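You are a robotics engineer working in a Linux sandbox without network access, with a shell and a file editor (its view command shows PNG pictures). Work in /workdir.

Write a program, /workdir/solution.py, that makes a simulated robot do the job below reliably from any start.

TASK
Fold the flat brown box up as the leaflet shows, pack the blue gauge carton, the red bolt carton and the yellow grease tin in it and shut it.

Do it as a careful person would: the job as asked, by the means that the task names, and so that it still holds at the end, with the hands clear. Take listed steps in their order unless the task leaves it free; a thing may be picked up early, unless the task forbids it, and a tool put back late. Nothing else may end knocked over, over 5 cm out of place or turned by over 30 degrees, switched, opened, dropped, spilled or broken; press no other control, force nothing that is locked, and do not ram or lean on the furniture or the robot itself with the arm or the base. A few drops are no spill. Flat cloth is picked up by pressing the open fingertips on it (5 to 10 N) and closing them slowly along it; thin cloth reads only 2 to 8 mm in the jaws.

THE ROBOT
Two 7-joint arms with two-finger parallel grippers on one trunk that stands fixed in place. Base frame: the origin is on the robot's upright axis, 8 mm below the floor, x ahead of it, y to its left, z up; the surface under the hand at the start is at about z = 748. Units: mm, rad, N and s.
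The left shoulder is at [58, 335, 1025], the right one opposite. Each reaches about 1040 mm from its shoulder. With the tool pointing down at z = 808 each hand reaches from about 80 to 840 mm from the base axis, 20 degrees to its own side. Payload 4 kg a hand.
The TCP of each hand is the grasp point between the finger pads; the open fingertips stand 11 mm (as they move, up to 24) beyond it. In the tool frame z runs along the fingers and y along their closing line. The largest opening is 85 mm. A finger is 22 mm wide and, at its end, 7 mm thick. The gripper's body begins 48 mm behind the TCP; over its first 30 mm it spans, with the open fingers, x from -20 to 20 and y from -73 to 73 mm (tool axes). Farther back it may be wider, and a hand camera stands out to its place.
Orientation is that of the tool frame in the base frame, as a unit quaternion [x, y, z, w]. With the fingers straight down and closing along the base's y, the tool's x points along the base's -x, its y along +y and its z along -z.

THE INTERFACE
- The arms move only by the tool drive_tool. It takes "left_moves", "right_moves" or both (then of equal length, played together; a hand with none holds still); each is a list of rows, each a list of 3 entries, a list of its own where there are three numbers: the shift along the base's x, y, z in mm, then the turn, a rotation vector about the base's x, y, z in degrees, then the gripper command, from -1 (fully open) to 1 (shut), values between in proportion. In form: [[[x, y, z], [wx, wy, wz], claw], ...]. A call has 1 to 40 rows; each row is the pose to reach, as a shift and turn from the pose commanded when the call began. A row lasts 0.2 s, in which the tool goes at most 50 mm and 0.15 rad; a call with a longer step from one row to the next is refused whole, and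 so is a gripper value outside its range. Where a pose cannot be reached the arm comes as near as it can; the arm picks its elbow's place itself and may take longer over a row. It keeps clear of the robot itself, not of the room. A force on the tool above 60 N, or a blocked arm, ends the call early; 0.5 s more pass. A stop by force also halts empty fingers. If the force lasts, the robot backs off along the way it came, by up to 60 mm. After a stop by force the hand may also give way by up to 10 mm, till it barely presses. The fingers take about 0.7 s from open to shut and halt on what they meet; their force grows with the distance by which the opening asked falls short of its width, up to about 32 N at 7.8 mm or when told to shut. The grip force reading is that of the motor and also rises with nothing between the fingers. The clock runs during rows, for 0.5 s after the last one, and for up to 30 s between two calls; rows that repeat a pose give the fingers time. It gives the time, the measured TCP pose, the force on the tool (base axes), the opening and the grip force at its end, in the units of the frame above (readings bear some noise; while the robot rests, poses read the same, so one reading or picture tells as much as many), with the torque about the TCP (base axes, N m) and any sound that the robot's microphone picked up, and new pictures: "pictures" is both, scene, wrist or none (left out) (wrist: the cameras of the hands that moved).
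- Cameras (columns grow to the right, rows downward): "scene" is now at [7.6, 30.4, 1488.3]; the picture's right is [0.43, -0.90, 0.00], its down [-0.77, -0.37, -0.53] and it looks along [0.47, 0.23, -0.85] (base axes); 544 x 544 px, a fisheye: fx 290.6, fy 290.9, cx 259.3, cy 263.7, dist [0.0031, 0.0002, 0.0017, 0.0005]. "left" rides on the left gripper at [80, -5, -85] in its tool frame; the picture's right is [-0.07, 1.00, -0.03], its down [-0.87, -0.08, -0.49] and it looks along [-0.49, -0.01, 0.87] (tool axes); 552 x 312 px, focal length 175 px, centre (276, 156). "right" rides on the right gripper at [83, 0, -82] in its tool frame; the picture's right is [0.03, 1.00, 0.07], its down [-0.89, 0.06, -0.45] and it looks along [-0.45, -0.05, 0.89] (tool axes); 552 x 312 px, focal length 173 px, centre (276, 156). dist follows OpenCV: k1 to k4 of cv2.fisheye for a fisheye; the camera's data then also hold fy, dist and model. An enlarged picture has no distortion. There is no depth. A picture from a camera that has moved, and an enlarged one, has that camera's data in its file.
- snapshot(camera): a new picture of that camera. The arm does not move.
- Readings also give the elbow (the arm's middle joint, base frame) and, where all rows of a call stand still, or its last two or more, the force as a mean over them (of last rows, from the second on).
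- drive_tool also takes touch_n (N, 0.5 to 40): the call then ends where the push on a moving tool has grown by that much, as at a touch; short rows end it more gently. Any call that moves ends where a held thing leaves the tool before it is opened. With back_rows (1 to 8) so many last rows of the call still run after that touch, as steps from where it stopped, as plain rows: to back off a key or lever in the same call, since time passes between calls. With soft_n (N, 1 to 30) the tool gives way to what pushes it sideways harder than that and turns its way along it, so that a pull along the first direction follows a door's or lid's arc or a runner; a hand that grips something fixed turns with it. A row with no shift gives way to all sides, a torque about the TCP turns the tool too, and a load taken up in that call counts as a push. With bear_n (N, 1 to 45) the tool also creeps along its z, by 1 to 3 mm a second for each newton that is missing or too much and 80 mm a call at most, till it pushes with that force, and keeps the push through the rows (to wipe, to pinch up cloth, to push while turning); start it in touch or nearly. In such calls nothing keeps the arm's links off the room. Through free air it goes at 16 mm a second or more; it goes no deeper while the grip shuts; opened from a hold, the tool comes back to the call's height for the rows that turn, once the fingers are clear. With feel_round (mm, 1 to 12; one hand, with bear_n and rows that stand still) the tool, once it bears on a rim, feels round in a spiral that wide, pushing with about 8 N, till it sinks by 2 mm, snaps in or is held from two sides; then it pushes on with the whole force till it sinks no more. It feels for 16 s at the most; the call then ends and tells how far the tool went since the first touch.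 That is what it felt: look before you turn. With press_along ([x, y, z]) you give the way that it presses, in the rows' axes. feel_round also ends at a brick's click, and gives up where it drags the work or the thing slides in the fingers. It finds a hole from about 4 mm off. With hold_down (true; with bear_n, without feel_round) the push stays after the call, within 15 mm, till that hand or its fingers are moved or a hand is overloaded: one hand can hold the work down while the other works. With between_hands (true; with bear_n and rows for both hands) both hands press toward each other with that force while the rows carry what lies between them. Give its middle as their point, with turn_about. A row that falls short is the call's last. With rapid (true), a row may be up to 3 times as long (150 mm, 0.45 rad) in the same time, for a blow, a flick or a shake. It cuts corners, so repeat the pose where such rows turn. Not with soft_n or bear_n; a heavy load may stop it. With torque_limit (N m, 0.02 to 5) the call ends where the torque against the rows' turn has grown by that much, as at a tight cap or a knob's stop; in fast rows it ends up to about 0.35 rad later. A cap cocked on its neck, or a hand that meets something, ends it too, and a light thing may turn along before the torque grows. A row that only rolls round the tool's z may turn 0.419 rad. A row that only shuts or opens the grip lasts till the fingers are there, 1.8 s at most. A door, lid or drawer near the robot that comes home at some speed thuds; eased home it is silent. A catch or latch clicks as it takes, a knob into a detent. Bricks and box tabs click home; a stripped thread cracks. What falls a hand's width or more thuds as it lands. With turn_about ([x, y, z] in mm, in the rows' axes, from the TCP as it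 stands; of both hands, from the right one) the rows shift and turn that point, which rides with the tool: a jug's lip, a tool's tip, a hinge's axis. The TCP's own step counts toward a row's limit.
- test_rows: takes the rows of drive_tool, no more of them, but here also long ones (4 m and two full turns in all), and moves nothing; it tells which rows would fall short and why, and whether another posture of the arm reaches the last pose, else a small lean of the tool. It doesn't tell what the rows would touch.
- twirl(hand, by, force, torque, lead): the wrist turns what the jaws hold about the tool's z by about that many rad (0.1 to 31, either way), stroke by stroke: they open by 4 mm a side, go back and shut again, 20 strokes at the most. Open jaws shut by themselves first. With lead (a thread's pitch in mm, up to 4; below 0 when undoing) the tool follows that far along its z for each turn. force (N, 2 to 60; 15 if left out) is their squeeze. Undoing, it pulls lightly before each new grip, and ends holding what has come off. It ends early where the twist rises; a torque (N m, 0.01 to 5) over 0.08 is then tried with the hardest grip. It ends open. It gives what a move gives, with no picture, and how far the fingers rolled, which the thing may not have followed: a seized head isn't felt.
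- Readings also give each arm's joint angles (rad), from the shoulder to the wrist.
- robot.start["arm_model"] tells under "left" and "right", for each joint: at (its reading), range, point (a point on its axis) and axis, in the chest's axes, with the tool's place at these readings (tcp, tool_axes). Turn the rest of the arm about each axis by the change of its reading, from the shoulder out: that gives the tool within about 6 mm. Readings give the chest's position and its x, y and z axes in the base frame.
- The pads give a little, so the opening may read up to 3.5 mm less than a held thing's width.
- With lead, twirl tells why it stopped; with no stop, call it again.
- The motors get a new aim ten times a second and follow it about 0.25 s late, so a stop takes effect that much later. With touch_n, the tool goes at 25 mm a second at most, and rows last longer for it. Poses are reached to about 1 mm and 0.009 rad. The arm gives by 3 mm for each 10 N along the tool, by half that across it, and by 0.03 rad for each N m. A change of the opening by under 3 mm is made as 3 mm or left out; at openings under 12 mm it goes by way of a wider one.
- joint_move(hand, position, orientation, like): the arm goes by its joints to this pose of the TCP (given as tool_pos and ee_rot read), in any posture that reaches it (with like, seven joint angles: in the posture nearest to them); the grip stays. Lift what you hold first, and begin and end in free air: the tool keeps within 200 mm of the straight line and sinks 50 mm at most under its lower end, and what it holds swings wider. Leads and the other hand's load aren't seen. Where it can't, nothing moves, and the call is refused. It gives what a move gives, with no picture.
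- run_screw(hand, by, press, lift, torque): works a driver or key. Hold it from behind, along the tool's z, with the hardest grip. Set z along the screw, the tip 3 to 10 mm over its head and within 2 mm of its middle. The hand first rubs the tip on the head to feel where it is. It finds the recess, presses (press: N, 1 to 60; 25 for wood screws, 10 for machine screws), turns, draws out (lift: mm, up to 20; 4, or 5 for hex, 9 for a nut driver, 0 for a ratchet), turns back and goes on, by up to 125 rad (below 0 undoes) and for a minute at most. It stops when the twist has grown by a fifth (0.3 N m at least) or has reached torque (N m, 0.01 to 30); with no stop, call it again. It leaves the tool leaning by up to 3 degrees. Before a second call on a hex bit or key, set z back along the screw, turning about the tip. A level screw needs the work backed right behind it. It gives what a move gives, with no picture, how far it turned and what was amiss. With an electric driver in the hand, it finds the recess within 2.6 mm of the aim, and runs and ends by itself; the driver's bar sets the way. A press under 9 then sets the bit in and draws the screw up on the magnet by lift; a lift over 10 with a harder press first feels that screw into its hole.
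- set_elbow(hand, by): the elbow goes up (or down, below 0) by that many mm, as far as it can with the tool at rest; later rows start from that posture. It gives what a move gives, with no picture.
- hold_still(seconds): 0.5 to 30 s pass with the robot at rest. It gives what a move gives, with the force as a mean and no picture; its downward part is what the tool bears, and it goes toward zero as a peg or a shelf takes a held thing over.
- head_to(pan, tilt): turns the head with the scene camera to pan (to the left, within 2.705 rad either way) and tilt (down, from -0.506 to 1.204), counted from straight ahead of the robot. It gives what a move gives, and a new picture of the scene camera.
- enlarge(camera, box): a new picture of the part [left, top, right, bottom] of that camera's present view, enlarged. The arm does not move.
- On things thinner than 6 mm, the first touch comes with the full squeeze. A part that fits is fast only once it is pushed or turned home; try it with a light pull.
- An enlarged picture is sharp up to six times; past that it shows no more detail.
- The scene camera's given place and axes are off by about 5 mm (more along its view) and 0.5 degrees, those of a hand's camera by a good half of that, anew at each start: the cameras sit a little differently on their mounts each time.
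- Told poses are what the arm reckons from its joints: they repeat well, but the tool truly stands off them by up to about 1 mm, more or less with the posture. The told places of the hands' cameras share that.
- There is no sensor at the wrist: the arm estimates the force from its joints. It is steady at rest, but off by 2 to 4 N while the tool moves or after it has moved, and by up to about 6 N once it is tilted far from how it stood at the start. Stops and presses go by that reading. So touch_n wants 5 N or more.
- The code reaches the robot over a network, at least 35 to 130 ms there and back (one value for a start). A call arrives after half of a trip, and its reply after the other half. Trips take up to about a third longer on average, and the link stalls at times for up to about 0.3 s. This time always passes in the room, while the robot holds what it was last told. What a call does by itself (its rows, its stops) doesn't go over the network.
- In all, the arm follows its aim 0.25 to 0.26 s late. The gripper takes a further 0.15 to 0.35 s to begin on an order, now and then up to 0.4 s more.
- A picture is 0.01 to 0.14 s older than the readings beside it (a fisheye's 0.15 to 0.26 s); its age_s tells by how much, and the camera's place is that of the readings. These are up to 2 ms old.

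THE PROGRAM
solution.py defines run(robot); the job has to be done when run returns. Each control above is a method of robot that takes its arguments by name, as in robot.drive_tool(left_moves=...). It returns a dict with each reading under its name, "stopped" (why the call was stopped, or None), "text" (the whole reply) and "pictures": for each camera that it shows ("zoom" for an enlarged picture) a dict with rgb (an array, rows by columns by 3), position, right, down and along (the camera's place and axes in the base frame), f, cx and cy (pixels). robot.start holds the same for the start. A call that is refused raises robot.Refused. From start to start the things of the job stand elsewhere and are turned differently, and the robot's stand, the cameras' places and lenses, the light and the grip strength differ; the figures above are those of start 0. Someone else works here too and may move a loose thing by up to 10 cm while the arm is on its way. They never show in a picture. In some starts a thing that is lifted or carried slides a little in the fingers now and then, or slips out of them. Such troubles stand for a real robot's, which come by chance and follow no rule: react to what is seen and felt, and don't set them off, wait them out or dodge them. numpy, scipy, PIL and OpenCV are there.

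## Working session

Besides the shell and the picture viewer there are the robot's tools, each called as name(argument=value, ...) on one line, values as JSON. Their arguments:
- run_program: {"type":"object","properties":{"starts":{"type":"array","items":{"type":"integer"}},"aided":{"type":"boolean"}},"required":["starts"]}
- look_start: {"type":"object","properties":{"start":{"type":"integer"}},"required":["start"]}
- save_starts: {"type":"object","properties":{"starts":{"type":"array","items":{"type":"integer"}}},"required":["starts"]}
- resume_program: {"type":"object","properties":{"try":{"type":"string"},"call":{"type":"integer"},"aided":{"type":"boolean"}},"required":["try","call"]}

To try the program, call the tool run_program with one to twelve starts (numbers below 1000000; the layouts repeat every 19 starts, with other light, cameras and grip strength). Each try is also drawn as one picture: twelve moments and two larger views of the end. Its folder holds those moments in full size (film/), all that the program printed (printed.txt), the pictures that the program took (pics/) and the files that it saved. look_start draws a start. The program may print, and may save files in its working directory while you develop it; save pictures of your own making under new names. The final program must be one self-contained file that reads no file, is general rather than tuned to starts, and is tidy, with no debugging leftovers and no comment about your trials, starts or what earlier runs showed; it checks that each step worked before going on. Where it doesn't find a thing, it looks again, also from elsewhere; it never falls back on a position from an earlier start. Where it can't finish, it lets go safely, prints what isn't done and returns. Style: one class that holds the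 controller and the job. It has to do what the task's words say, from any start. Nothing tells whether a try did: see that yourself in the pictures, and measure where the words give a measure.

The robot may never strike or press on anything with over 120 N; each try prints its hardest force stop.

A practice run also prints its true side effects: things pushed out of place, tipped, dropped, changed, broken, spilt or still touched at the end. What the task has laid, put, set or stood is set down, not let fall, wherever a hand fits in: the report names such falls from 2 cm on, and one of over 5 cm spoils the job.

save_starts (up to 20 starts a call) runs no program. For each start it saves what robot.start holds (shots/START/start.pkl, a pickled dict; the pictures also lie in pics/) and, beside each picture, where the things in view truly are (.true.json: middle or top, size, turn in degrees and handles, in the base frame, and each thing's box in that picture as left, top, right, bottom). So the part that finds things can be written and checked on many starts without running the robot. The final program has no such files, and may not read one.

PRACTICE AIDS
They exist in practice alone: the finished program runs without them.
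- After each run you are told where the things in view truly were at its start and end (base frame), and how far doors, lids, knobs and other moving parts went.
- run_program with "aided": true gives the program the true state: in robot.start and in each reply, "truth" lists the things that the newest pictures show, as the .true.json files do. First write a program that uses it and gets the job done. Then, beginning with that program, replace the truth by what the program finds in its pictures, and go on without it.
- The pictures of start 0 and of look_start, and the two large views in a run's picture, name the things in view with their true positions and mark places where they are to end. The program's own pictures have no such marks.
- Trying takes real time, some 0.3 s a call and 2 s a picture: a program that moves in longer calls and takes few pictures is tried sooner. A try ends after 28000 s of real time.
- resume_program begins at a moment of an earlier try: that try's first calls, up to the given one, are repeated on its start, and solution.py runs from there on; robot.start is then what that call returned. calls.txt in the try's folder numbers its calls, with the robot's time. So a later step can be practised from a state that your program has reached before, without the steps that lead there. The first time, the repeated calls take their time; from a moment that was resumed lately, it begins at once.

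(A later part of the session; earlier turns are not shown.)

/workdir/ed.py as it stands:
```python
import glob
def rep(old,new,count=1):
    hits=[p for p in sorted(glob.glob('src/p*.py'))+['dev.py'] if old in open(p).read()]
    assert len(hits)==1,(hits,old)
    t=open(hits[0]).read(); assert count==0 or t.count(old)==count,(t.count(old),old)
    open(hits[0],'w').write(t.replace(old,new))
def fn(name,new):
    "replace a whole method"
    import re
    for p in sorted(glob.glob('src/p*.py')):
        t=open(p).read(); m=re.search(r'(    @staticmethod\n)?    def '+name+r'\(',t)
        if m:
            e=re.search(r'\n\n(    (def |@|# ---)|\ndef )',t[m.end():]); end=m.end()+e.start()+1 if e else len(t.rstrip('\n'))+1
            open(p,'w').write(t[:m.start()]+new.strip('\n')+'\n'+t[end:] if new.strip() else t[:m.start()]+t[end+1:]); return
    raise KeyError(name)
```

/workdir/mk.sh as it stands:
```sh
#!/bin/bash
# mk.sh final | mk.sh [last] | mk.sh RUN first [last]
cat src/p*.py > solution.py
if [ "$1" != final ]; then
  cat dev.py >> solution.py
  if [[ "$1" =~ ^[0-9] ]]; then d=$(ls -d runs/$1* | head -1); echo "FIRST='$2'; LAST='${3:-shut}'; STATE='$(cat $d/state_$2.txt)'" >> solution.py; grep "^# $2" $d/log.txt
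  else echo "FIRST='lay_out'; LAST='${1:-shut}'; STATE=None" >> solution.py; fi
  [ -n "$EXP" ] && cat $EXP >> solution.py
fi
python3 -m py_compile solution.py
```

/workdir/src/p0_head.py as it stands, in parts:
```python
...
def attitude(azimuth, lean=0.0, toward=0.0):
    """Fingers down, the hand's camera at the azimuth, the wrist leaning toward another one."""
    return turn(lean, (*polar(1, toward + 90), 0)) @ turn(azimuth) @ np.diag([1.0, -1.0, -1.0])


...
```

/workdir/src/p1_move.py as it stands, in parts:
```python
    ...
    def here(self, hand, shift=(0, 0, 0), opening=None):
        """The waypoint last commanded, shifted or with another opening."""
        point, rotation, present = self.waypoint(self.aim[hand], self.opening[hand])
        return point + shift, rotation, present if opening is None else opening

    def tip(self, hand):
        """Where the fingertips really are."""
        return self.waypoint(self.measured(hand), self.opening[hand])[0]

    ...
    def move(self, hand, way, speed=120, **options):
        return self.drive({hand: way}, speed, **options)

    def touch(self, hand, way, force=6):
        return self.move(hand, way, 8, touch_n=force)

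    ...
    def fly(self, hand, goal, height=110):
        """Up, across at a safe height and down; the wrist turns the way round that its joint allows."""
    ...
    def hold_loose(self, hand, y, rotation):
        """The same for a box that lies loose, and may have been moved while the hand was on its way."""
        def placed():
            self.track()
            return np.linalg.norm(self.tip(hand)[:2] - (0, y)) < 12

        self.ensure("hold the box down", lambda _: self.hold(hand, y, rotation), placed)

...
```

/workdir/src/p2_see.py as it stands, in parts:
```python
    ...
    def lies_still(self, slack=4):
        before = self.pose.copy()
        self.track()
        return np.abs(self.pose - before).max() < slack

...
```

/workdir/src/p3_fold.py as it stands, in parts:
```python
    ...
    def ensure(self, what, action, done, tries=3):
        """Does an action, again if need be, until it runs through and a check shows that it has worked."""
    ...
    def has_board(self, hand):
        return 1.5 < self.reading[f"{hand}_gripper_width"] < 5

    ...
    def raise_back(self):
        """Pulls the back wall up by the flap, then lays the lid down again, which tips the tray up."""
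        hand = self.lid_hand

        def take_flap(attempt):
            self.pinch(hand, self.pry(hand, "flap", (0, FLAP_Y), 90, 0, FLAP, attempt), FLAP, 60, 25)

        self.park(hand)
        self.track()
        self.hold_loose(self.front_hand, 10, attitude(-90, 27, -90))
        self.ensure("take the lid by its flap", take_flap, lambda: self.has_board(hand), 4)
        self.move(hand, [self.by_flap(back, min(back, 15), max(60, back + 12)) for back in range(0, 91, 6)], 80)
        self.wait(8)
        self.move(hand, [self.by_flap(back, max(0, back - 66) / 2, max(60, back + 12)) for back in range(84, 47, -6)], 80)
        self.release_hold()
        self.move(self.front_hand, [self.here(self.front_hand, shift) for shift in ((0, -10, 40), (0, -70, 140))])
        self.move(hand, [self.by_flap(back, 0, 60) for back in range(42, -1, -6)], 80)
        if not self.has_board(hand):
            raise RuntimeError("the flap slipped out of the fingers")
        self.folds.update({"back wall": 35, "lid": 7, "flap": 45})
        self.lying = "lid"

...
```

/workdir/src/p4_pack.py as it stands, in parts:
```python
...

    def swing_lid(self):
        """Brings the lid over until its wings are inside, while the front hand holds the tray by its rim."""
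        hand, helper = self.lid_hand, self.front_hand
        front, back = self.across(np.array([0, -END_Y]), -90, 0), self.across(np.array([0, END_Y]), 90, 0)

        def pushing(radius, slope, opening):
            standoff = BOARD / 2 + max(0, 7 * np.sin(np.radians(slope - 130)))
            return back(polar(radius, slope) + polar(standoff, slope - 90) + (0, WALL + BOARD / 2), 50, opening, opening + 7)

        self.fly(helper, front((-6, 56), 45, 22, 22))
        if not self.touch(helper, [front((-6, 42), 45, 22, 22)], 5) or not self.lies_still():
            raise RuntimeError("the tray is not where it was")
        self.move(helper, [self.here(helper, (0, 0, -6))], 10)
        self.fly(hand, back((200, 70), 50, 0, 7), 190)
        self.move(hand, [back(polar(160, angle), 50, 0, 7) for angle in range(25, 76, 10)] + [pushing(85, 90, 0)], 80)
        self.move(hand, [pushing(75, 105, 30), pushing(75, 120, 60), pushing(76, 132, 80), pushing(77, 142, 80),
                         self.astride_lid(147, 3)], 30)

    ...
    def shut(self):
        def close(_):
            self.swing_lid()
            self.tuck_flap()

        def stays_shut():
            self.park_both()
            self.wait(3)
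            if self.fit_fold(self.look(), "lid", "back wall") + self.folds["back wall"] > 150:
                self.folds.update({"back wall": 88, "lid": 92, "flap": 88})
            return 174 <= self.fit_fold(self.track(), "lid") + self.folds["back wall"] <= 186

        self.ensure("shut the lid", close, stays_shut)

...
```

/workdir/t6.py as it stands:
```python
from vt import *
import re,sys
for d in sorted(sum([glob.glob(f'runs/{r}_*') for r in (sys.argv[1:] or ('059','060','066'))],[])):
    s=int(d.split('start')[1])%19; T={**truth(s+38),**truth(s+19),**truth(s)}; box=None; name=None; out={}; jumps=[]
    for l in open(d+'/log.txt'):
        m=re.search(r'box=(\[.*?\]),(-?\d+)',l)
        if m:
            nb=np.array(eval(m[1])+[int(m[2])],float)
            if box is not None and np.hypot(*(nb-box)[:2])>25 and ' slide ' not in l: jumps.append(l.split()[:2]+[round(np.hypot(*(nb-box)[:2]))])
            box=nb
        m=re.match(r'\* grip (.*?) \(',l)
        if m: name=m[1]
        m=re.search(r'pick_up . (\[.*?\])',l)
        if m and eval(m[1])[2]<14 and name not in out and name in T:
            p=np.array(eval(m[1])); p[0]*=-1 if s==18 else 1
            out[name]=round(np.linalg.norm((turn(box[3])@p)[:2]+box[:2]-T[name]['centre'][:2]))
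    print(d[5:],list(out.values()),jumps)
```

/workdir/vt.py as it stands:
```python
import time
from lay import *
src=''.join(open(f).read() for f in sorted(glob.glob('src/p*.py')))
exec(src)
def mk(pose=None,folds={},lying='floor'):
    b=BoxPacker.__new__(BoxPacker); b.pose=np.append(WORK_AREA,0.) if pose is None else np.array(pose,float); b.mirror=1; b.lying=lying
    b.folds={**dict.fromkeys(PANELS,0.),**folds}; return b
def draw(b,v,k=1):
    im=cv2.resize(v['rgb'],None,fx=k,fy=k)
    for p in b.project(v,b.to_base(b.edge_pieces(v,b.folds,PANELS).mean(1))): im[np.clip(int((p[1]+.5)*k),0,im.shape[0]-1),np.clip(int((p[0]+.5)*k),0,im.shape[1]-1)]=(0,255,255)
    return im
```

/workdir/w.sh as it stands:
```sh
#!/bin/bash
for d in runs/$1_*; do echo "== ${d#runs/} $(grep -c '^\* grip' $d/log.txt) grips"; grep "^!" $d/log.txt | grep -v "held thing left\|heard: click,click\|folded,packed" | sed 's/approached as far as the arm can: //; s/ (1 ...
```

run_program(starts=[51,65,75,58,64,59], aided=true)

```text
start 51: the program ran to its end; ended at 1017 s after 412 calls; force stops 0; side effects: none; picture: runs/070_start51/film.png
truly, at the start (base frame, mm): flat brown box middle [634.0, 48.0, 745.0], turned 2.0 degrees; blue gauge carton middle [805.0, 53.0, 753.0], turned 90.0 degrees; flat brown box inside top [634.0, 50.0, 746.0], turned 2.0 degrees; red bolt carton middle [684.0, -208.0, 753.0], turned -9.0 degrees; yellow grease tin middle [840.0, 213.0, 753.0], turned 11.0 degrees; flat brown box left front ear middle [533.0, -54.0, 745.0], turned to -0.0 degrees (shut 90.0, open 0.0); flat brown box inner wall middle [641.0, -100.0, 745.0], turned to 0.0 degrees (shut 90.0, open 0.0); flat brown box wall top middle [639.0, -74.0, 745.0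], turned to -0.0 degrees (shut 90.0, open 0.0); flat brown box front wall middle [638.0, -47.0, 745.0], turned to -0.0 degrees (shut 90.0, open 0.0); red tray middle [556.0, -294.0, 759.0], turned -54.0 degrees; flat brown box left side middle [529.0, 44.0, 745.0], turned to -0.0 degrees (shut 90.0, open 0.0); flat brown box left lid wing middle [532.0, 232.0, 745.0], turned to 0.0 degrees (shut 90.0, open 0.0); flat brown box left back ear middle [525.0, 138.0, 745.0], turned to 0.0 degrees (shut 90.0, open 0.0); flat brown box right front ear middle [743.0, -45.0, 745.0], turned to -0.0 degrees (shut 90.0, open 0.0); flat brown box lid middle [626.0, 233.0, 745.0], turned to -0.0 degrees (shut 90.0, open 0.0); flat brown box lid flap middle [623.0, 319.0, 745.0], turned to 0.0 degrees (shut 90.0, open 0.0)
truly, at the end (base frame, mm): flat brown box middle [546.0, 5.0, 745.0], turned -15.0 degrees; flat brown box inside top [546.0, 7.0, 746.0], turned -15.0 degrees; yellow grease tin middle [569.0, -25.0, 756.0], turned -78.0 degrees; lantern handle middle [522.0, -535.0, 890.0], turned -128.0 degrees; steel knurled nut middle [495.0, -569.0, 881.0], turned -128.0 degrees; lantern hood middle [522.0, -535.0, 845.0], turned -128.0 degrees; orange lantern middle [504.0, -521.0, 817.0], turned -128.0 degrees; red tray middle [556.0, -294.0, 759.0], turned -54.0 degrees; corroded battery middle [402.0, -668.0, 796.0], turned -161.0 degrees; flat brown box wall top middle [528.0, -61.0, 792.0], turned to 80.6 degrees (shut 90.0, open 0.0); flat brown box front wall middle [527.0, -64.0, 768.0], turned to 89.5 degrees (shut 90.0, open 0.0); flat brown box left front ear middle [477.0, -48.0, 769.0], turned to 89.6 degrees (shut 90.0, open 0.0); yellow towel middle [670.0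, 564.0, 768.0], its own corners [[695.0, 567.0, 746.0], [754.0, 607.0, 760.0], [737.0, 610.0, 802.0], [597.0, 427.0, 752.0]], 23% lying open; flat brown box inner wall middle [529.0, -57.0, 770.0], turned to 98.4 degrees (shut 90.0, open 0.0); flat brown box back wall middle [564.0, 75.0, 768.0], turned to 87.6 degrees (shut 90.0, open 0.0); flat brown box lid flap middle [530.0, -53.0, 772.0], turned to 87.1 degrees (shut 90.0, open 0.0)
truly, parts that move: flat brown box left front ear turns from 90 (shut) to 0 (open) degrees: -0 at the start, -6.6 to 148.9 on the way, 89.6 at the end; flat brown box inner wall turns from 90 (shut) to 0 (open) degrees: 0 at the start, 0 to 103.4 on the way, 98.4 at the end; flat brown box wall top turns from 90 (shut) to 0 (open) degrees: -0 at the start, -0 to 97.2 on the way, 80.6 at the end; flat brown box front wall turns from 90 (shut) to 0 (open) degrees: -0 at the start, -0 to 90.3 on the way, 89.5 at the end; flat brown box left side turns from 90 (shut) to 0 (open) degrees: -0 at the start, -0 to 137.7 on the way, 89.2 at the end; flat brown box left lid wing turns from 90 (shut) to 0 (open) degrees: 0 at the start, 0 to 154.9 on the way, 91.9 at the end; flat brown box left back ear turns from 90 (shut) to 0 (open) degrees: 0 at the start, -6.6 to 143.8 on the way, 89.4 at the end; flat brown box right front ear turns from 90 (shut) to 0 (open) degrees: -0 at the start, -7.4 to 138.1 on the way, 89.6 at the end

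start 65: the program ran to its end; ended at 1116 s after 461 calls; force stops 0; side effects: none; picture: runs/070_start65/film.png
truly, at the start (base frame, mm): flat brown box middle [612.0, 6.0, 747.0], turned 21.0 degrees; blue gauge carton middle [840.0, -62.0, 756.0], turned -73.0 degrees; flat brown box inside top [611.0, 7.0, 749.0], turned 21.0 degrees; red bolt carton middle [765.0, 169.0, 755.0], turned 171.0 degrees; yellow grease tin middle [817.0, -165.0, 756.0], turned -171.0 degrees; flat brown box lid middle [545.0, 178.0, 747.0], turned to -0.0 degrees (shut 90.0, open 0.0); flat brown box left lid wing middle [456.0, 147.0, 747.0], turned to 0.0 degrees (shut 90.0, open 0.0); flat brown box lid flap middle [515.0, 258.0, 747.0], turned to 0.0 degrees (shut 90.0, open 0.0); flat brown box back wall middle [578.0, 94.0, 747.0], turned to -0.0 degrees (shut 90.0, open 0.0); flat brown box right lid wing middle [633.0, 215.0, 747.0], turned to 0.0 degrees (shut 90.0, open 0.0); flat brown box left back ear middle [480.0, 56.0, 747.0], turned to 0.0 degrees (shut 90.0, open 0.0); flat brown box right back ear middle [676.0, 132.0, 747.0], turned to 0.0 degrees (shut 90.0, open 0.0); flat brown box left front ear middle [549.0, -123.0, 747.0], turned to -0.0 degrees (shut 90.0, open 0.0); flat brown box left side middle [514.0, -32.0, 747.0], turned to 0.0 degrees (shut 90.0, open 0.0); flat brown box right side middle [710.0, 43.0, 747.0], turned to -0.0 degrees (shut 90.0, open 0.0); steel knurled nut middle [548.0, -476.0, 884.0], turned -84.0 degrees
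truly, at the end (base frame, mm): flat brown box middle [610.0, -10.0, 747.0], turned 9.0 degrees; blue gauge carton middle [572.0, 1.0, 759.0], turned 96.0 degrees; flat brown box inside top [610.0, -9.0, 749.0], turned 9.0 degrees; red bolt carton middle [640.0, 21.0, 758.0], turned -171.0 degrees; yellow grease tin middle [639.0, -26.0, 759.0], turned 92.0 degrees; lantern handle middle [553.0, -519.0, 893.0], turned -84.0 degrees; lantern hood middle [553.0, -519.0, 847.0], turned -84.0 degrees; flat brown box lid flap middle [576.0, 197.0, 882.0], turned to 49.0 degrees (shut 90.0, open 0.0); orange lantern middle [530.0, -521.0, 819.0], turned -84.0 degrees; flat brown box left lid wing middle [511.0, 125.0, 836.0], turned to 93.7 degrees (shut 90.0, open 0.0); flat brown box lid middle [585.0, 146.0, 821.0], turned to -0.7 degrees (shut 90.0, open 0.0); flat brown box right lid wing middle [661.0, 149.0, 836.0], turned to 94.8 degrees (shut 90.0, open 0.0); red tray middle [685.0, -327.0, 760.0], turned -148.0 degrees; corroded battery middle [580.0, -663.0, 799.0], turned -132.0 degrees; flat brown box left back ear middle [544.0, 50.0, 771.0], turned to 84.6 degrees (shut 90.0, open 0.0); flat brown box wall top middle [621.0, -78.0, 795.0], turned to 80.7 degrees (shut 90.0, open 0.0)
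truly, parts that move: flat brown box lid turns from 90 (shut) to 0 (open) degrees: -0 at the start, -0.7 to 7.9 on the way, -0.7 at the end; flat brown box left lid wing turns from 90 (shut) to 0 (open) degrees: 0 at the start, 0 to 156.4 on the way, 93.7 at the end; flat brown box lid flap turns from 90 (shut) to 0 (open) degrees: 0 at the start, 0 to 114.2 on the way, 49 at the end; flat brown box back wall turns from 90 (shut) to 0 (open) degrees: -0 at the start, -0.6 to 90.6 on the way, 40.6 at the end; flat brown box right lid wing turns from 90 (shut) to 0 (open) degrees: 0 at the start, 0 to 158.2 on the way, 94.8 at the end; flat brown box left back ear turns from 90 (shut) to 0 (open) degrees: 0 at the start, -7.9 to 142.1 on the way, 84.6 at the end; flat brown box right back ear turns from 90 (shut) to 0 (open) degrees: 0 at the start, -6.5 to 140 on the way, 84.6 at the end; flat brown box left front ear turns from 90 (shut) to 0 (open) degrees: -0 at the start, -8 to 150.5 on the way, 89.6 at the end

start 75: the program ran to its end; ended at 936 s after 383 calls; force stops 0; side effects: none; picture: runs/070_start75/film.png
truly, at the start (base frame, mm): flat brown box middle [449.0, 53.0, 750.0], turned 168.0 degrees; blue gauge carton middle [708.0, -129.0, 758.0], turned -98.0 degrees; flat brown box inside top [448.0, 52.0, 752.0], turned 168.0 degrees; red bolt carton middle [651.0, 134.0, 758.0], turned 115.0 degrees; yellow grease tin middle [701.0, 9.0, 759.0], turned 143.0 degrees; flat brown box inner wall middle [479.0, 199.0, 750.0], turned to 0.0 degrees (shut 90.0, open 0.0); flat brown box wall top middle [473.0, 173.0, 750.0], turned to -0.0 degrees (shut 90.0, open 0.0); flat brown box front wall middle [468.0, 147.0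, 750.0], turned to -0.0 degrees (shut 90.0, open 0.0); flat brown box left front ear middle [571.0, 127.0, 750.0], turned to -0.0 degrees (shut 90.0, open 0.0); flat brown box right front ear middle [366.0, 170.0, 750.0], turned to -0.0 degrees (shut 90.0, open 0.0); flat brown box lid flap middle [393.0, -212.0, 750.0], turned to 0.0 degrees (shut 90.0, open 0.0); flat brown box lid middle [411.0, -128.0, 750.0], turned to 0.0 degrees (shut 90.0, open 0.0); flat brown box left lid wing middle [503.0, -150.0, 750.0], turned to 0.0 degrees (shut 90.0, open 0.0); flat brown box left side middle [551.0, 32.0, 750.0], turned to -0.0 degrees (shut 90.0, open 0.0); flat brown box right side middle [346.0, 75.0, 750.0], turned to -0.0 degrees (shut 90.0, open 0.0); flat brown box right lid wing middle [317.0, -112.0, 750.0], turned to 0.0 degrees (shut 90.0, open 0.0)
truly, at the end (base frame, mm): flat brown box middle [491.0, 8.0, 750.0], turned -179.0 degrees; flat brown box inside top [491.0, 6.0, 752.0], turned -179.0 degrees; red bolt carton middle [525.0, -16.0, 761.0], turned -179.0 degrees; yellow grease tin middle [523.0, 33.0, 762.0], turned -96.0 degrees; steel knurled nut middle [504.0, -553.0, 886.0], turned -97.0 degrees; lantern handle middle [499.0, -595.0, 896.0], turned -97.0 degrees; lantern hood middle [499.0, -595.0, 850.0], turned -97.0 degrees; yellow towel middle [539.0, 515.0, 773.0], its own corners [[563.0, 522.0, 751.0], [615.0, 570.0, 766.0], [598.0, 571.0, 807.0], [486.0, 369.0, 757.0]], 23% lying open; steel knurled nut middle [494.0, -638.0, 886.0], turned -97.0 degrees; orange lantern middle [476.0, -593.0, 822.0], turned -97.0 degrees; red tray middle [616.0, -371.0, 763.0], turned -105.0 degrees; flat brown box wall top middle [490.0, 77.0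, 798.0], turned to 83.4 degrees (shut 90.0, open 0.0); flat brown box front wall middle [490.0, 80.0, 774.0], turned to 89.4 degrees (shut 90.0, open 0.0); flat brown box inner wall middle [490.0, 73.0, 775.0], turned to 95.7 degrees (shut 90.0, open 0.0); flat brown box lid flap middle [490.0, 68.0, 777.0], turned to 86.7 degrees (shut 90.0, open 0.0); flat brown box back wall middle [492.0, -65.0, 774.0], turned to 87.3 degrees (shut 90.0, open 0.0)
truly, parts that move: flat brown box inner wall turns from 90 (shut) to 0 (open) degrees: 0 at the start, 0 to 109.2 on the way, 95.7 at the end; flat brown box wall top turns from 90 (shut) to 0 (open) degrees: -0 at the start, -0 to 97.6 on the way, 83.4 at the end; flat brown box front wall turns from 90 (shut) to 0 (open) degrees: -0 at the start, -0 to 90.3 on the way, 89.4 at the end; flat brown box left front ear turns from 90 (shut) to 0 (open) degrees: -0 at the start, -8.4 to 139.5 on the way, 89.6 at the end; flat brown box right front ear turns from 90 (shut) to 0 (open) degrees: -0 at the start, -6.7 to 147.7 on the way, 89.6 at the end; flat brown box lid flap turns from 90 (shut) to 0 (open) degrees: 0 at the start, -2.1 to 114 on the way, 86.7 at the end; flat brown box lid turns from 90 (shut) to 0 (open) degrees: 0 at the start, -0.7 to 92.9 on the way, 92.9 at the end; flat brown box left lid wing turns from 90 (shut) to 0 (open) degrees: 0 at the start, 0 to 158 on the way, 94.1 at the end

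start 58: the program ran to its end; ended at 929 s after 377 calls; force stops 0; side effects: none; picture: runs/070_start58/film.png
truly, at the start (base frame, mm): flat brown box middle [441.0, 189.0, 748.0], turned -19.0 degrees; blue gauge carton middle [592.0, -16.0, 757.0], turned -127.0 degrees; flat brown box inside top [442.0, 191.0, 750.0], turned -19.0 degrees; red bolt carton middle [546.0, -117.0, 756.0], turned 85.0 degrees; yellow grease tin middle [660.0, 103.0, 757.0], turned -50.0 degrees; flat brown box lid middle [500.0, 364.0, 748.0], turned to 0.0 degrees (shut 90.0, open 0.0); flat brown box back wall middle [472.0, 279.0, 748.0], turned to -0.0 degrees (shut 90.0, open 0.0); flat brown box left lid wing middle [412.0, 398.0, 748.0], turned to 0.0 degrees (shut 90.0, open 0.0); flat brown box right lid wing middle [591.0, 337.0, 748.0], turned to 0.0 degrees (shut 90.0, open 0.0); steel knurled nut middle [552.0, -385.0, 885.0], turned -18.0 degrees; flat brown box lid flap middle [528.0, 445.0, 748.0], turned to 0.0 degrees (shut 90.0, open 0.0); flat brown box left back ear middle [372.0, 312.0, 748.0], turned to 0.0 degrees (shut 90.0, open 0.0); flat brown box right back ear middle [571.0, 245.0, 748.0], turned to 0.0 degrees (shut 90.0, open 0.0); red tray middle [534.0, -251.0, 762.0], turned -81.0 degrees; lantern handle middle [593.0, -398.0, 894.0], turned -18.0 degrees; lantern hood middle [593.0, -398.0, 848.0], turned -18.0 degrees
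truly, at the end (base frame, mm): flat brown box middle [414.0, 75.0, 748.0], turned -3.0 degrees; flat brown box inside top [414.0, 77.0, 750.0], turned -3.0 degrees; yellow grease tin middle [446.0, 53.0, 760.0], turned -128.0 degrees; steel knurled nut middle [552.0, -385.0, 885.0], turned -18.0 degrees; lantern handle middle [593.0, -398.0, 894.0], turned -18.0 degrees; lantern hood middle [593.0, -398.0, 848.0], turned -18.0 degrees; orange lantern middle [586.0, -420.0, 820.0], turned -18.0 degrees; red tray middle [534.0, -251.0, 762.0], turned -81.0 degrees; flat brown box back wall middle [417.0, 148.0, 772.0], turned to 87.3 degrees (shut 90.0, open 0.0); yellow towel middle [311.0, 595.0, 771.0], its own corners [[333.0, 608.0, 750.0], [371.0, 667.0, 764.0], [355.0, 664.0, 805.0], [296.0, 441.0, 755.0]], 23% lying open; corroded battery middle [563.0, -583.0, 800.0], turned -131.0 degrees; flat brown box lid middle [414.0, 82.0, 795.0], turned to 93.1 degrees (shut 90.0, open 0.0); flat brown box left lid wing middle [338.0, 83.0, 777.0], turned to 94.0 degrees (shut 90.0, open 0.0); flat brown box left side middle [332.0, 79.0, 772.0], turned to 89.3 degrees (shut 90.0, open 0.0); flat brown box right lid wing middle [490.0, 76.0, 777.0], turned to 93.7 degrees (shut 90.0, open 0.0); flat brown box right side middle [496.0, 71.0, 772.0], turned to 89.3 degrees (shut 90.0, open 0.0)
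truly, parts that move: flat brown box lid turns from 90 (shut) to 0 (open) degrees: 0 at the start, -0.4 to 93.1 on the way, 93.1 at the end; flat brown box back wall turns from 90 (shut) to 0 (open) degrees: -0 at the start, -0.3 to 90.6 on the way, 87.3 at the end; flat brown box left lid wing turns from 90 (shut) to 0 (open) degrees: 0 at the start, 0 to 158.7 on the way, 94 at the end; flat brown box right lid wing turns from 90 (shut) to 0 (open) degrees: 0 at the start, 0 to 158.2 on the way, 93.7 at the end; flat brown box lid flap turns from 90 (shut) to 0 (open) degrees: 0 at the start, -3 to 109.1 on the way, 86.5 at the end; flat brown box left back ear turns from 90 (shut) to 0 (open) degrees: 0 at the start, -10.3 to 140.8 on the way, 89.4 at the end; flat brown box right back ear turns from 90 (shut) to 0 (open) degrees: 0 at the start, -8.6 to 140.3 on the way, 89.4 at the end; flat brown box left side turns from 90 (shut) to 0 (open) degrees: -0 at the start, -0 to 139.4 on the way, 89.3 at the end

start 64: the program ran to its end; ended at 958 s after 382 calls; force stops 0; side effects: none; picture: runs/070_start64/film.png
truly, at the start (base frame, mm): flat brown box middle [470.0, -140.0, 736.0], turned 18.0 degrees; blue gauge carton middle [660.0, 12.0, 744.0], turned 5.0 degrees; flat brown box inside top [469.0, -138.0, 737.0], turned 18.0 degrees; red bolt carton middle [670.0, -109.0, 743.0], turned 99.0 degrees; yellow grease tin middle [635.0, 140.0, 745.0], turned -152.0 degrees; flat brown box right lid wing middle [503.0, 68.0, 736.0], turned to 0.0 degrees (shut 90.0, open 0.0); flat brown box lid flap middle [388.0, 118.0, 736.0], turned to 0.0 degrees (shut 90.0, open 0.0); flat brown box front wall middle [498.0, -231.0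, 736.0], turned to -0.0 degrees (shut 90.0, open 0.0); flat brown box wall top middle [506.0, -257.0, 736.0], turned to -0.0 degrees (shut 90.0, open 0.0); flat brown box inner wall middle [514.0, -282.0, 736.0], turned to 0.0 degrees (shut 90.0, open 0.0); flat brown box left front ear middle [399.0, -265.0, 736.0], turned to -0.0 degrees (shut 90.0, open 0.0); flat brown box lid middle [414.0, 37.0, 736.0], turned to -0.0 degrees (shut 90.0, open 0.0); flat brown box right front ear middle [599.0, -201.0, 736.0], turned to -0.0 degrees (shut 90.0, open 0.0); flat brown box left side middle [369.0, -172.0, 736.0], turned to -0.0 degrees (shut 90.0, open 0.0); flat brown box right back ear middle [541.0, -18.0, 736.0], turned to 0.0 degrees (shut 90.0, open 0.0); flat brown box right side middle [570.0, -108.0, 736.0], turned to -0.0 degrees (shut 90.0, open 0.0)
truly, at the end (base frame, mm): flat brown box middle [445.0, -54.0, 736.0], turned -3.0 degrees; blue gauge carton middle [414.0, -37.0, 747.0], turned -94.0 degrees; flat brown box inside top [445.0, -52.0, 737.0], turned -3.0 degrees; red bolt carton middle [479.0, -31.0, 746.0], turned -4.0 degrees; yellow grease tin middle [475.0, -79.0, 748.0], turned 131.0 degrees; yellow towel middle [353.0, 482.0, 759.0], its own corners [[375.0, 494.0, 737.0], [414.0, 553.0, 751.0], [397.0, 550.0, 793.0], [337.0, 327.0, 742.0]], 23% lying open; flat brown box wall top middle [441.0, -122.0, 783.0], turned to 80.1 degrees (shut 90.0, open 0.0); flat brown box front wall middle [441.0, -126.0, 759.0], turned to 89.5 degrees (shut 90.0, open 0.0); flat brown box inner wall middle [442.0, -119.0, 761.0], turned to 98.9 degrees (shut 90.0, open 0.0); flat brown box lid flap middle [442.0, -114.0, 761.0], turned to 86.2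 degrees (shut 90.0, open 0.0); red tray middle [644.0, -400.0, 749.0], turned -94.0 degrees; orange lantern middle [611.0, -599.0, 808.0], turned -16.0 degrees; flat brown box lid middle [445.0, -47.0, 781.0], turned to 93.5 degrees (shut 90.0, open 0.0); flat brown box left side middle [363.0, -50.0, 759.0], turned to 89.3 degrees (shut 90.0, open 0.0); flat brown box left lid wing middle [370.0, -46.0, 764.0], turned to 94.3 degrees (shut 90.0, open 0.0); flat brown box right lid wing middle [521.0, -54.0, 764.0], turned to 94.6 degrees (shut 90.0, open 0.0)
truly, parts that move: flat brown box right lid wing turns from 90 (shut) to 0 (open) degrees: 0 at the start, 0 to 159.3 on the way, 94.6 at the end; flat brown box lid flap turns from 90 (shut) to 0 (open) degrees: 0 at the start, -2.1 to 112.2 on the way, 86.2 at the end; flat brown box front wall turns from 90 (shut) to 0 (open) degrees: -0 at the start, -0 to 90.5 on the way, 89.5 at the end; flat brown box wall top turns from 90 (shut) to 0 (open) degrees: -0 at the start, -0 to 97.4 on the way, 80.1 at the end; flat brown box inner wall turns from 90 (shut) to 0 (open) degrees: 0 at the start, 0 to 109.2 on the way, 98.9 at the end; flat brown box left front ear turns from 90 (shut) to 0 (open) degrees: -0 at the start, -9.6 to 146.9 on the way, 89.6 at the end; flat brown box lid turns from 90 (shut) to 0 (open) degrees: -0 at the start, -0.1 to 93.5 on the way, 93.5 at the end; flat brown box right front ear turns from 90 (shut) to 0 (open) degrees: -0 at the start, -10.3 to 139.8 on the way, 89.6 at the end

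start 59: the program ran to its end; ended at 991 s after 404 calls; force stops 0; side effects: none; picture: runs/070_start59/film.png
truly, at the start (base frame, mm): flat brown box middle [495.0, -83.0, 743.0], turned 42.0 degrees; blue gauge carton middle [740.0, -162.0, 752.0], turned -89.0 degrees; flat brown box inside top [494.0, -82.0, 745.0], turned 42.0 degrees; red bolt carton middle [712.0, -39.0, 752.0], turned -128.0 degrees; yellow grease tin middle [652.0, 188.0, 752.0], turned -13.0 degrees; flat brown box right lid wing middle [440.0, 120.0, 743.0], turned to 0.0 degrees (shut 90.0, open 0.0); flat brown box right back ear middle [510.0, 57.0, 743.0], turned to 0.0 degrees (shut 90.0, open 0.0); flat brown box left front ear middle [482.0, -226.0, 743.0], turned to -0.0 degrees (shut 90.0, open 0.0); flat brown box lid middle [372.0, 55.0, 743.0], turned to -0.0 degrees (shut 90.0, open 0.0); flat brown box front wall middle [559.0, -154.0, 743.0], turned to -0.0 degrees (shut 90.0, open 0.0); flat brown box lid flap middle [315.0, 118.0, 743.0], turned to 0.0 degrees (shut 90.0, open 0.0); flat brown box wall top middle [577.0, -174.0, 743.0], turned to -0.0 degrees (shut 90.0, open 0.0); flat brown box back wall middle [432.0, -12.0, 743.0], turned to -0.0 degrees (shut 90.0, open 0.0); flat brown box inner wall middle [594.0, -194.0, 743.0], turned to 0.0 degrees (shut 90.0, open 0.0); flat brown box left side middle [417.0, -154.0, 743.0], turned to 0.0 degrees (shut 90.0, open 0.0); flat brown box right side middle [574.0, -13.0, 743.0], turned to -0.0 degrees (shut 90.0, open 0.0)
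truly, at the end (base frame, mm): flat brown box middle [509.0, -51.0, 743.0], turned 5.0 degrees; blue gauge carton middle [476.0, -35.0, 755.0], turned 95.0 degrees; flat brown box inside top [509.0, -49.0, 745.0], turned 5.0 degrees; red bolt carton middle [542.0, -21.0, 755.0], turned -175.0 degrees; yellow grease tin middle [544.0, -72.0, 755.0], turned -69.0 degrees; yellow towel middle [357.0, 471.0, 766.0], its own corners [[378.0, 485.0, 744.0], [412.0, 548.0, 759.0], [395.0, 543.0, 800.0], [355.0, 315.0, 750.0]], 23% lying open; flat brown box wall top middle [515.0, -119.0, 791.0], turned to 81.3 degrees (shut 90.0, open 0.0); flat brown box front wall middle [515.0, -122.0, 767.0], turned to 89.4 degrees (shut 90.0, open 0.0); flat brown box inner wall middle [514.0, -115.0, 768.0], turned to 97.8 degrees (shut 90.0, open 0.0); flat brown box lid flap middle [514.0, -111.0, 769.0], turned to 86.0 degrees (shut 90.0, open 0.0); flat brown box left side middle [427.0, -58.0, 767.0], turned to 89.4 degrees (shut 90.0, open 0.0); flat brown box left lid wing middle [433.0, -53.0, 771.0], turned to 93.9 degrees (shut 90.0, open 0.0); flat brown box lid middle [508.0, -44.0, 789.0], turned to 93.7 degrees (shut 90.0, open 0.0); red tray middle [722.0, -327.0, 757.0], turned -77.0 degrees; lantern hood middle [713.0, -590.0, 843.0], turned -122.0 degrees; orange lantern middle [694.0, -578.0, 815.0], turned -122.0 degrees
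truly, parts that move: flat brown box right lid wing turns from 90 (shut) to 0 (open) degrees: 0 at the start, 0 to 160.7 on the way, 95.2 at the end; flat brown box right back ear turns from 90 (shut) to 0 (open) degrees: 0 at the start, -6 to 139.1 on the way, 89.5 at the end; flat brown box left front ear turns from 90 (shut) to 0 (open) degrees: -0 at the start, -7.6 to 149.5 on the way, 89.6 at the end; flat brown box lid turns from 90 (shut) to 0 (open) degrees: -0 at the start, -0.7 to 93.7 on the way, 93.7 at the end; flat brown box front wall turns from 90 (shut) to 0 (open) degrees: -0 at the start, -0 to 90.2 on the way, 89.4 at the end; flat brown box lid flap turns from 90 (shut) to 0 (open) degrees: 0 at the start, -2.5 to 115.2 on the way, 86 at the end; flat brown box wall top turns from 90 (shut) to 0 (open) degrees: -0 at the start, -0 to 97.7 on the way, 81.3 at the end; flat brown box back wall turns from 90 (shut) to 0 (open) degrees: -0 at the start, -0.2 to 90.6 on the way, 87.4 at the end
```

```bash
cd /workdir; ./w.sh 070; python3 t6.py 070; grep -c "folded,packed" runs/070_*/log.txt; for d in runs/070_*; do grep -E "fold (far|near) (side|wing)" $d/log.txt | awk '{printf "%s%s %s/%s; ", substr($4,1,1),substr($5,1,1),$6,$7}'; echo; done
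```

```text
== 070_start51 4 grips
== 070_start58 3 grips
== 070_start59 3 grips
== 070_start64 3 grips
== 070_start65 4 grips
      2 ! take the lid by its flap: not yet done
      3 ! shut the lid: the tray is not where it was
      1 ! Gave up: could not shut the lid. Not done: shut the lid.
== 070_start75 3 grips
070_start51 [4, 3, 4] []
070_start58 [2, 1, 3] []
070_start59 [4, 3, 1] []
070_start64 [4, 5, 2] []
070_start65 [4, 1, 3] []
070_start75 [1, 6, 5] []
runs/070_start51/log.txt:1
runs/070_start58/log.txt:1
runs/070_start59/log.txt:1
runs/070_start64/log.txt:1
runs/070_start65/log.txt:0
runs/070_start75/log.txt:1
ns 43/None; fs 0/0.3; fs 82/82.2; ns 43/44.6; ns 82/81.9; fw 0/None; fw 84/None; nw 0/None; nw 96/None; 
ns 46/None; fs 0/0.1; fs 82/82.5; ns 44/46.9; ns 82/83.0; fw 1/None; fw 84/None; nw 0/None; nw 95/None; 
ns 45/45.4; fs 0/0.3; fs 81/81.7; ns 44/45.4; ns 81/82.2; fw 0/None; fw 96/None; nw 0/None; nw 95/None; 
ns 42/None; fs 3/0.4; fs 82/83.0; ns 43/44.5; ns 83/82.8; fw 0/None; fw 96/None; nw 0/None; nw 95/None; 
ns 43/None; fs 1/0.7; fs 82/81.9; ns 43/44.8; ns 83/82.3; fw 0/None; fw 84/None; nw 1/None; nw 94/None; 
ns 44/None; fs 0/0.5; fs 82/82.4; ns 43/44.3; ns 80/81.9; fw 0/None; fw 96/None; nw 0/None; nw 94/None; 
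```

```bash
cd /workdir && grep -A24 "^# shut" runs/070_start65/log.txt | cut -c1-190; grep "goal" runs/070_start65/log.txt;  grep -A48 "^# raise_back" runs/070_start65/log.txt | grep -v "fit\|fly" | cut -c1-110
```

```text
# shut call 443 t 1069.5
  444 fly r [-0.2,-72.9,47.6] F [0,3,0] [0,1,-1] w 21.8    [-5,60,-16,72,-35,58,27]
  445 swing_lid r [0.3,-72.5,35.7] F [0,3,2] [0,1,-1] w 21.8  F=89 box=[610,-5,747],9,0  
  446 fly r [-262.8,-333.0,220.6] F [0,1,0] [1,1,0] w 21.8    [-7,8,0,108,0,63,6]
* also [38]
* 448 fold lid 6 -0.7
  fit [608.5,-2.8,746.2,9.3] 0.51
  fit [608.5,-2.8,746.2,9.3] 0.51
* 449 track [-1.5,2.2,0.7] 0.3
* 449 fold lid 5 -0.7
! shut the lid: the tray is not where it was
  450 fly r [-0.1,-72.2,48.5] F [0,2,1] [0,1,-1] w 21.8    [-6,61,-18,70,-33,59,26]
  451 swing_lid r [0.1,-72.8,35.2] F [-1,4,2] [0,1,-1] w 21.8  box=[610,-8,747],9,0  
  452 fly r [-265.4,-326.9,221.0] F [0,2,-1] [0,1,-1] w 21.8    [-9,8,-2,108,0,63,6]
* also [40]
* 454 fold lid 4 -0.7
  fit [608.8,-5.3,746.2,9.7] 0.5
  fit [608.8,-5.3,746.2,9.7] 0.5
* 455 track [-1.2,2.7,0.7] 0.7
* 455 fold lid 2 -0.7
! shut the lid: the tray is not where it was
  456 fly r [0.0,-73.2,47.8] F [-1,3,0] [0,1,0] w 21.8    [-7,62,-20,70,-31,59,25]
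  457 swing_lid r [0.3,-72.9,36.0] F [-1,4,3] [0,1,0] w 21.8  box=[610,-10,747],9,0  
  458 fly r [-267.5,-322.4,221.0] F [0,1,-2] [0,1,-1] w 21.8    [-10,8,-4,107,0,63,6]
* also [38]
* goal [580.0,-8.0,751.0,8.0] from [610.0,6.7,751.0,21.1]
# raise_back call 164 t 459.7
* 165 track [-0.5,1.4,0.7] 0.2
  167 hold r [-0.7,9.7,14.0] F [-1,2,0] [0,2,-1] w 0.0    
  168 bear_down r [6.1,13.0,6.9] F [-5,0,35] [0,1,-1] w 0.0  box=[604,-7,747],9,0  
* 169 track [-1.2,1.4,0.7] 0.3
  171 pry l [-0.4,260.7,9.4] F [1,2,-1] [-4,1,35] w 84.8    
  172 pry l [-0.0,254.6,4.9] F [1,3,1] [-4,1,35] w 84.8    
  173 pry l [-0.7,254.9,2.5] F [1,2,0] [-4,1,34] w 84.8   STOP 
  174 pry l [0.8,246.7,2.8] F [2,3,1] [-3,1,34] w 84.8   STOP 
  175 pry l [-0.2,238.9,20.5] F [1,14,-1] [-2,-5,34] w 85.8  Lid=5 Fl=4 box=[607,-13,747],10,0  
  176 pry l [-1.1,255.2,9.9] F [0,0,-2] [-1,-3,34] w 84.8  Lid=0 Fl=1 box=[607,-11,747],10,0  
  177 pry l [-0.8,254.0,4.7] F [0,0,-2] [-1,-3,34] w 84.8    
  178 pry l [-0.8,254.2,3.2] F [1,0,-1] [-1,-3,34] w 84.8   STOP 
  179 pry l [0.2,242.7,2.5] F [2,3,-2] [-1,-3,34] w 84.8  box=[608,-11,747],10,0 STOP 
  180 pry l [1.8,232.3,34.4] F [1,18,1] [-1,-8,35] w 85.8  Lid=8 Fl=14 box=[609,-16,747],10,0  
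  181 pry l [-0.1,248.7,18.2] F [2,0,-1] [0,-4,33] w 84.8  Lid=0 Fl=1 box=[608,-12,747],10,0  
  182 push_over l [-0.2,270.7,13.2] F [0,0,-2] [-1,-4,34] w 25.3  box=[608,-11,747],10,0  
  183 push_over l [-0.2,246.3,22.4] F [0,0,-2] [-1,-4,34] w 25.3    
  184 pinch l [0.2,256.2,16.4] F [1,0,-2] [-1,-4,34] w 0.0    
! take the lid by its flap: not yet done
  186 pry l [-0.5,260.3,10.9] F [1,0,-1] [-1,-4,34] w 84.8    
  187 pry l [-0.3,254.4,5.6] F [2,2,-1] [-1,-4,34] w 84.8    
  188 pry l [-0.6,254.8,3.1] F [2,1,-2] [-1,-3,34] w 84.8   STOP 
  189 pry l [0.5,242.6,2.6] F [2,4,-1] [-1,-4,34] w 84.8   STOP 
  190 pry l [1.6,235.2,21.8] F [1,19,0] [-2,-10,35] w 85.8  Lid=6 Fl=2 box=[610,-16,747],10,0  
  191 pry l [0.2,250.3,11.8] F [2,1,-1] [0,-5,34] w 84.8  Lid=0 Fl=1 box=[609,-11,747],10,0  
  192 pry l [-0.1,250.3,4.9] F [1,1,-1] [0,-5,34] w 84.8    
  193 pry l [-0.2,251.0,2.8] F [1,2,-2] [0,-5,34] w 84.8   STOP 
  194 pry l [0.2,242.0,2.5] F [1,3,1] [0,-5,34] w 85.1   STOP 
  195 pry l [1.9,232.7,32.6] F [0,19,0] [-2,-9,36] w 85.8  Lid=7 Fl=15 box=[610,-16,747],10,0  
  196 pry l [0.1,247.5,16.9] F [1,0,-2] [0,-4,34] w 84.8  Lid=0 Fl=1 box=[609,-12,747],11,0  
  197 push_over l [0.3,270.2,12.6] F [1,1,-2] [1,-4,34] w 25.0  box=[609,-11,747],11,0  
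  198 push_over l [0.8,245.9,22.2] F [1,1,-2] [1,-3,34] w 25.0    
  199 pinch l [0.1,255.4,16.5] F [1,1,-1] [1,-3,34] w 0.0    
! take the lid by its flap: not yet done
  201 pry l [-0.4,260.7,10.1] F [2,0,-1] [1,-3,34] w 85.1    
  202 pry l [0.3,254.7,4.7] F [0,1,0] [1,-3,34] w 85.1    
  203 pry l [-0.3,254.6,3.1] F [0,0,-1] [1,-3,34] w 85.1   STOP 
  204 pry l [0.2,242.5,2.7] F [2,1,-2] [1,-3,34] w 85.1   STOP 
  205 pry l [2.5,232.9,23.0] F [2,18,-1] [-1,-11,35] w 85.8  Lid=4 Fl=13 box=[610,-17,747],10,0  
  206 pry l [0.6,250.3,11.8] F [1,1,-1] [1,-4,34] w 85.1  Lid=0 Fl=1 box=[609,-12,747],11,0  
```

```bash
cd /workdir && for d in runs/06[789]_* runs/070_*; do [ -f $d/state_shut.txt ] && echo "${d:14} $(grep -B1 '^# shut' $d/log.txt | head -1 | cut -d' ' -f4-) | $(grep -A9 '^# shut' $d/log.txt | grep 'swing_lid' | head -2 | awk '{printf "%s %s ", $4,$6}')"; done
```

```text
11 [-0.2,-0.4,0.4] 0.3 | [0.3,-72.8,41.8] [0,-3,3] [0.2,-72.7,40.9] [-2,-5,12] 
20 [-0.7,-0.6,0.0] -0.1 | [0.1,-73.9,41.8] [1,-3,1] [0.1,-73.5,41.0] [0,-4,10] 
27 [-2.3,-0.0,0.0] -0.2 | [0.4,-73.1,41.9] [2,0,2] [0.0,-72.4,41.0] [-1,-1,10] 
30 [-0.5,0.1,0.4] -0.2 | [0.1,-73.6,41.9] [-1,-1,2] [0.5,-72.9,41.2] [-3,-2,12] 
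31 [-0.8,2.0,0.1] 0.1 | [0.3,-72.6,40.4] [1,0,1] [0.5,-72.0,39.1] [1,-1,8] 
36 [0.2,1.7,0.2] -0.5 | [0.0,-72.5,38.7] [-2,1,-1] [0.7,-69.8,36.5] [-1,3,5] 
37 [-0.9,0.9,-0.1] 0.1 | [-0.4,-73.2,41.8] [-1,0,4] [-0.1,-72.9,41.1] [-3,-1,12] 
47 [-0.8,1.1,0.2] 0.1 | [0.0,-74.0,41.6] [0,0,2] [0.2,-73.9,41.2] [-2,0,13] 
38 [-0.5,0.9,-1.2] -0.1 | [0.1,-72.1,39.5] [0,-1,2] [0.4,-71.6,38.0] [-2,0,11] 
42 [-0.9,-1.0,-0.3] 0.8 | [0.4,-73.7,41.8] [-1,1,0] [0.8,-73.5,40.7] [-1,-1,8] 
43 [0.2,-0.9,-0.5] -0.1 | [-0.6,-72.9,42.0] [0,1,1] [-0.5,-72.0,41.4] [-1,1,11] 
44 [-0.9,1.3,-0.7] 0.3 | [-0.3,-72.9,42.3] [0,0,2] [-0.2,-72.7,41.1] [-1,-2,9] 
45 [-0.3,0.1,-0.7] -0.8 | [-0.1,-73.4,42.0] [2,0,3] [0.0,-72.9,41.1] [0,-1,15] 
48 [-1.5,-0.4,-0.1] -0.9 | [0.3,-74.2,41.6] [-1,-3,0] [0.3,-73.8,41.0] [-2,-3,10] 
52 [-0.5,-1.8,0.1] 0.2 | [0.4,-73.4,41.5] [0,1,1] [0.2,-73.3,40.5] [-1,0,10] 
53 [0.5,-3.0,-0.1] -0.8 | [-0.1,-72.8,40.8] [-1,0,1] [-0.2,-72.1,39.9] [-2,0,13] 
54 [-1.5,-0.0,-0.4] -0.6 | [-0.5,-74.3,40.9] [-1,-1,1] [-0.5,-73.3,40.3] [-3,-3,10] 
38 [-1.3,0.5,-1.0] 0.4 | [-1.2,-72.7,39.8] [0,-1,2] [-0.9,-72.9,39.1] [-1,-1,10] 
51 [-1.7,0.5,-0.3] 0.2 | [0.5,-73.4,41.4] [1,-2,2] [0.4,-72.4,40.6] [-1,-4,11] 
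54 [-1.6,0.3,-0.4] -0.1 | [0.1,-74.0,41.3] [-1,0,3] [-0.1,-73.3,40.7] [-3,-1,12] 
56 [0.0,1.2,-0.2] 0.7 | [-0.2,-73.5,41.8] [0,1,3] [0.4,-72.9,41.0] [-1,0,12] 
61 [-0.9,0.4,-0.1] 0.2 | [-0.3,-73.5,41.3] [2,-2,0] [-0.7,-73.0,40.6] [0,-4,8] 
63 [-0.6,0.0,-0.8] 0.6 | [-0.5,-73.2,41.9] [2,0,3] [-0.4,-73.1,41.0] [0,-2,10] 
65 [-1.3,-0.5,0.7] -0.7 | [0.2,-73.8,41.2] [-1,4,2] [0.2,-73.6,40.5] [-2,3,9] 
66 [-1.0,-1.0,-0.3] -1.6 | [-0.3,-73.1,42.3] [-1,0,2] [-0.6,-72.8,41.3] [-2,-1,14] 
68 [-1.4,1.5,1.3] 0.7 | [-0.0,-73.1,46.8] [3,3,1] [-0.2,-73.2,41.0] [0,1,1] 
69 [0.1,-1.4,-0.3] -0.1 | [0.3,-72.9,42.3] [0,0,2] [0.4,-72.6,41.7] [-3,-1,11] 
51 [-1.1,0.7,-0.3] 0.5 | [-0.5,-73.5,41.7] [1,-1,2] [-0.3,-72.7,41.3] [-1,-3,9] 
58 [-0.4,1.0,-0.2] 0.4 | [-0.1,-73.4,42.2] [-1,1,2] [0.4,-72.4,41.5] [-1,-1,10] 
59 [0.5,0.2,-0.6] 0.0 | [0.3,-73.7,42.2] [2,3,1] [0.3,-73.1,41.1] [1,0,9] 
64 [-1.0,-1.4,-1.3] -0.6 | [-0.0,-73.9,42.1] [-2,3,3] [0.2,-73.0,41.5] [-3,2,13] 
65 [0.0,0.2,0.7] -0.3 | [0.3,-72.5,35.7] [0,3,2] 
75 [0.4,1.3,-0.1] 0.2 | [-0.3,-73.8,41.7] [0,-3,3] [-0.1,-73.1,41.0] [-2,-4,12] 
```

```bash
cd /workdir && cat > e5.py <<'EOF'
from ed import *
rep('''    def swing_lid(self):''','''    def swing_lid(self, attempt):''')
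rep('''        self.fly(helper, front((-6, 56), 45, 22, 22))
        if not self.touch(helper, [front((-6, 42), 45, 22, 22)], 5) or not self.lies_still():
            raise RuntimeError("the tray is not where it was")
        self.move(helper, [self.here(helper, (0, 0, -6))], 10)
''','''        over, pressing = (front(((-4, -1.5, -6.5)[attempt % 3], up), 45, 22, 22) for up in (56, 43.5))
        self.fly(helper, over)
        self.move(helper, [pressing], 10)
        if self.tip(helper)[2] < pressing[0][2] + 2.5 or not self.lies_still():
            raise RuntimeError("the finger does not rest on the tray's rim")
''')
rep('''        def close(_):
            self.swing_lid()''','''        def close(attempt):
            self.swing_lid(attempt)''')
rep('''self.ensure("shut the lid", close, stays_shut)''','''self.ensure("shut the lid", close, stays_shut, 5)''')
rep('''        self.hold_loose(self.front_hand, 10, attitude(-90, 27, -90))
        self.ensure("take the lid by its flap", take_flap, lambda: self.has_board(hand), 4)
''','''        self.hold_loose(self.front_hand, 140, attitude(-90, 32, -90))
        self.ensure("take the lid by its flap", take_flap, lambda: self.has_board(hand), 4)
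        self.folds["flap"] = 60
        self.hold_loose(self.front_hand, 10, attitude(-90, 27, -90))
''')
EOF
python3 e5.py; ./mk.sh 070_start65 raise_back
```

```text
# raise_back call 164 t 459.7
```

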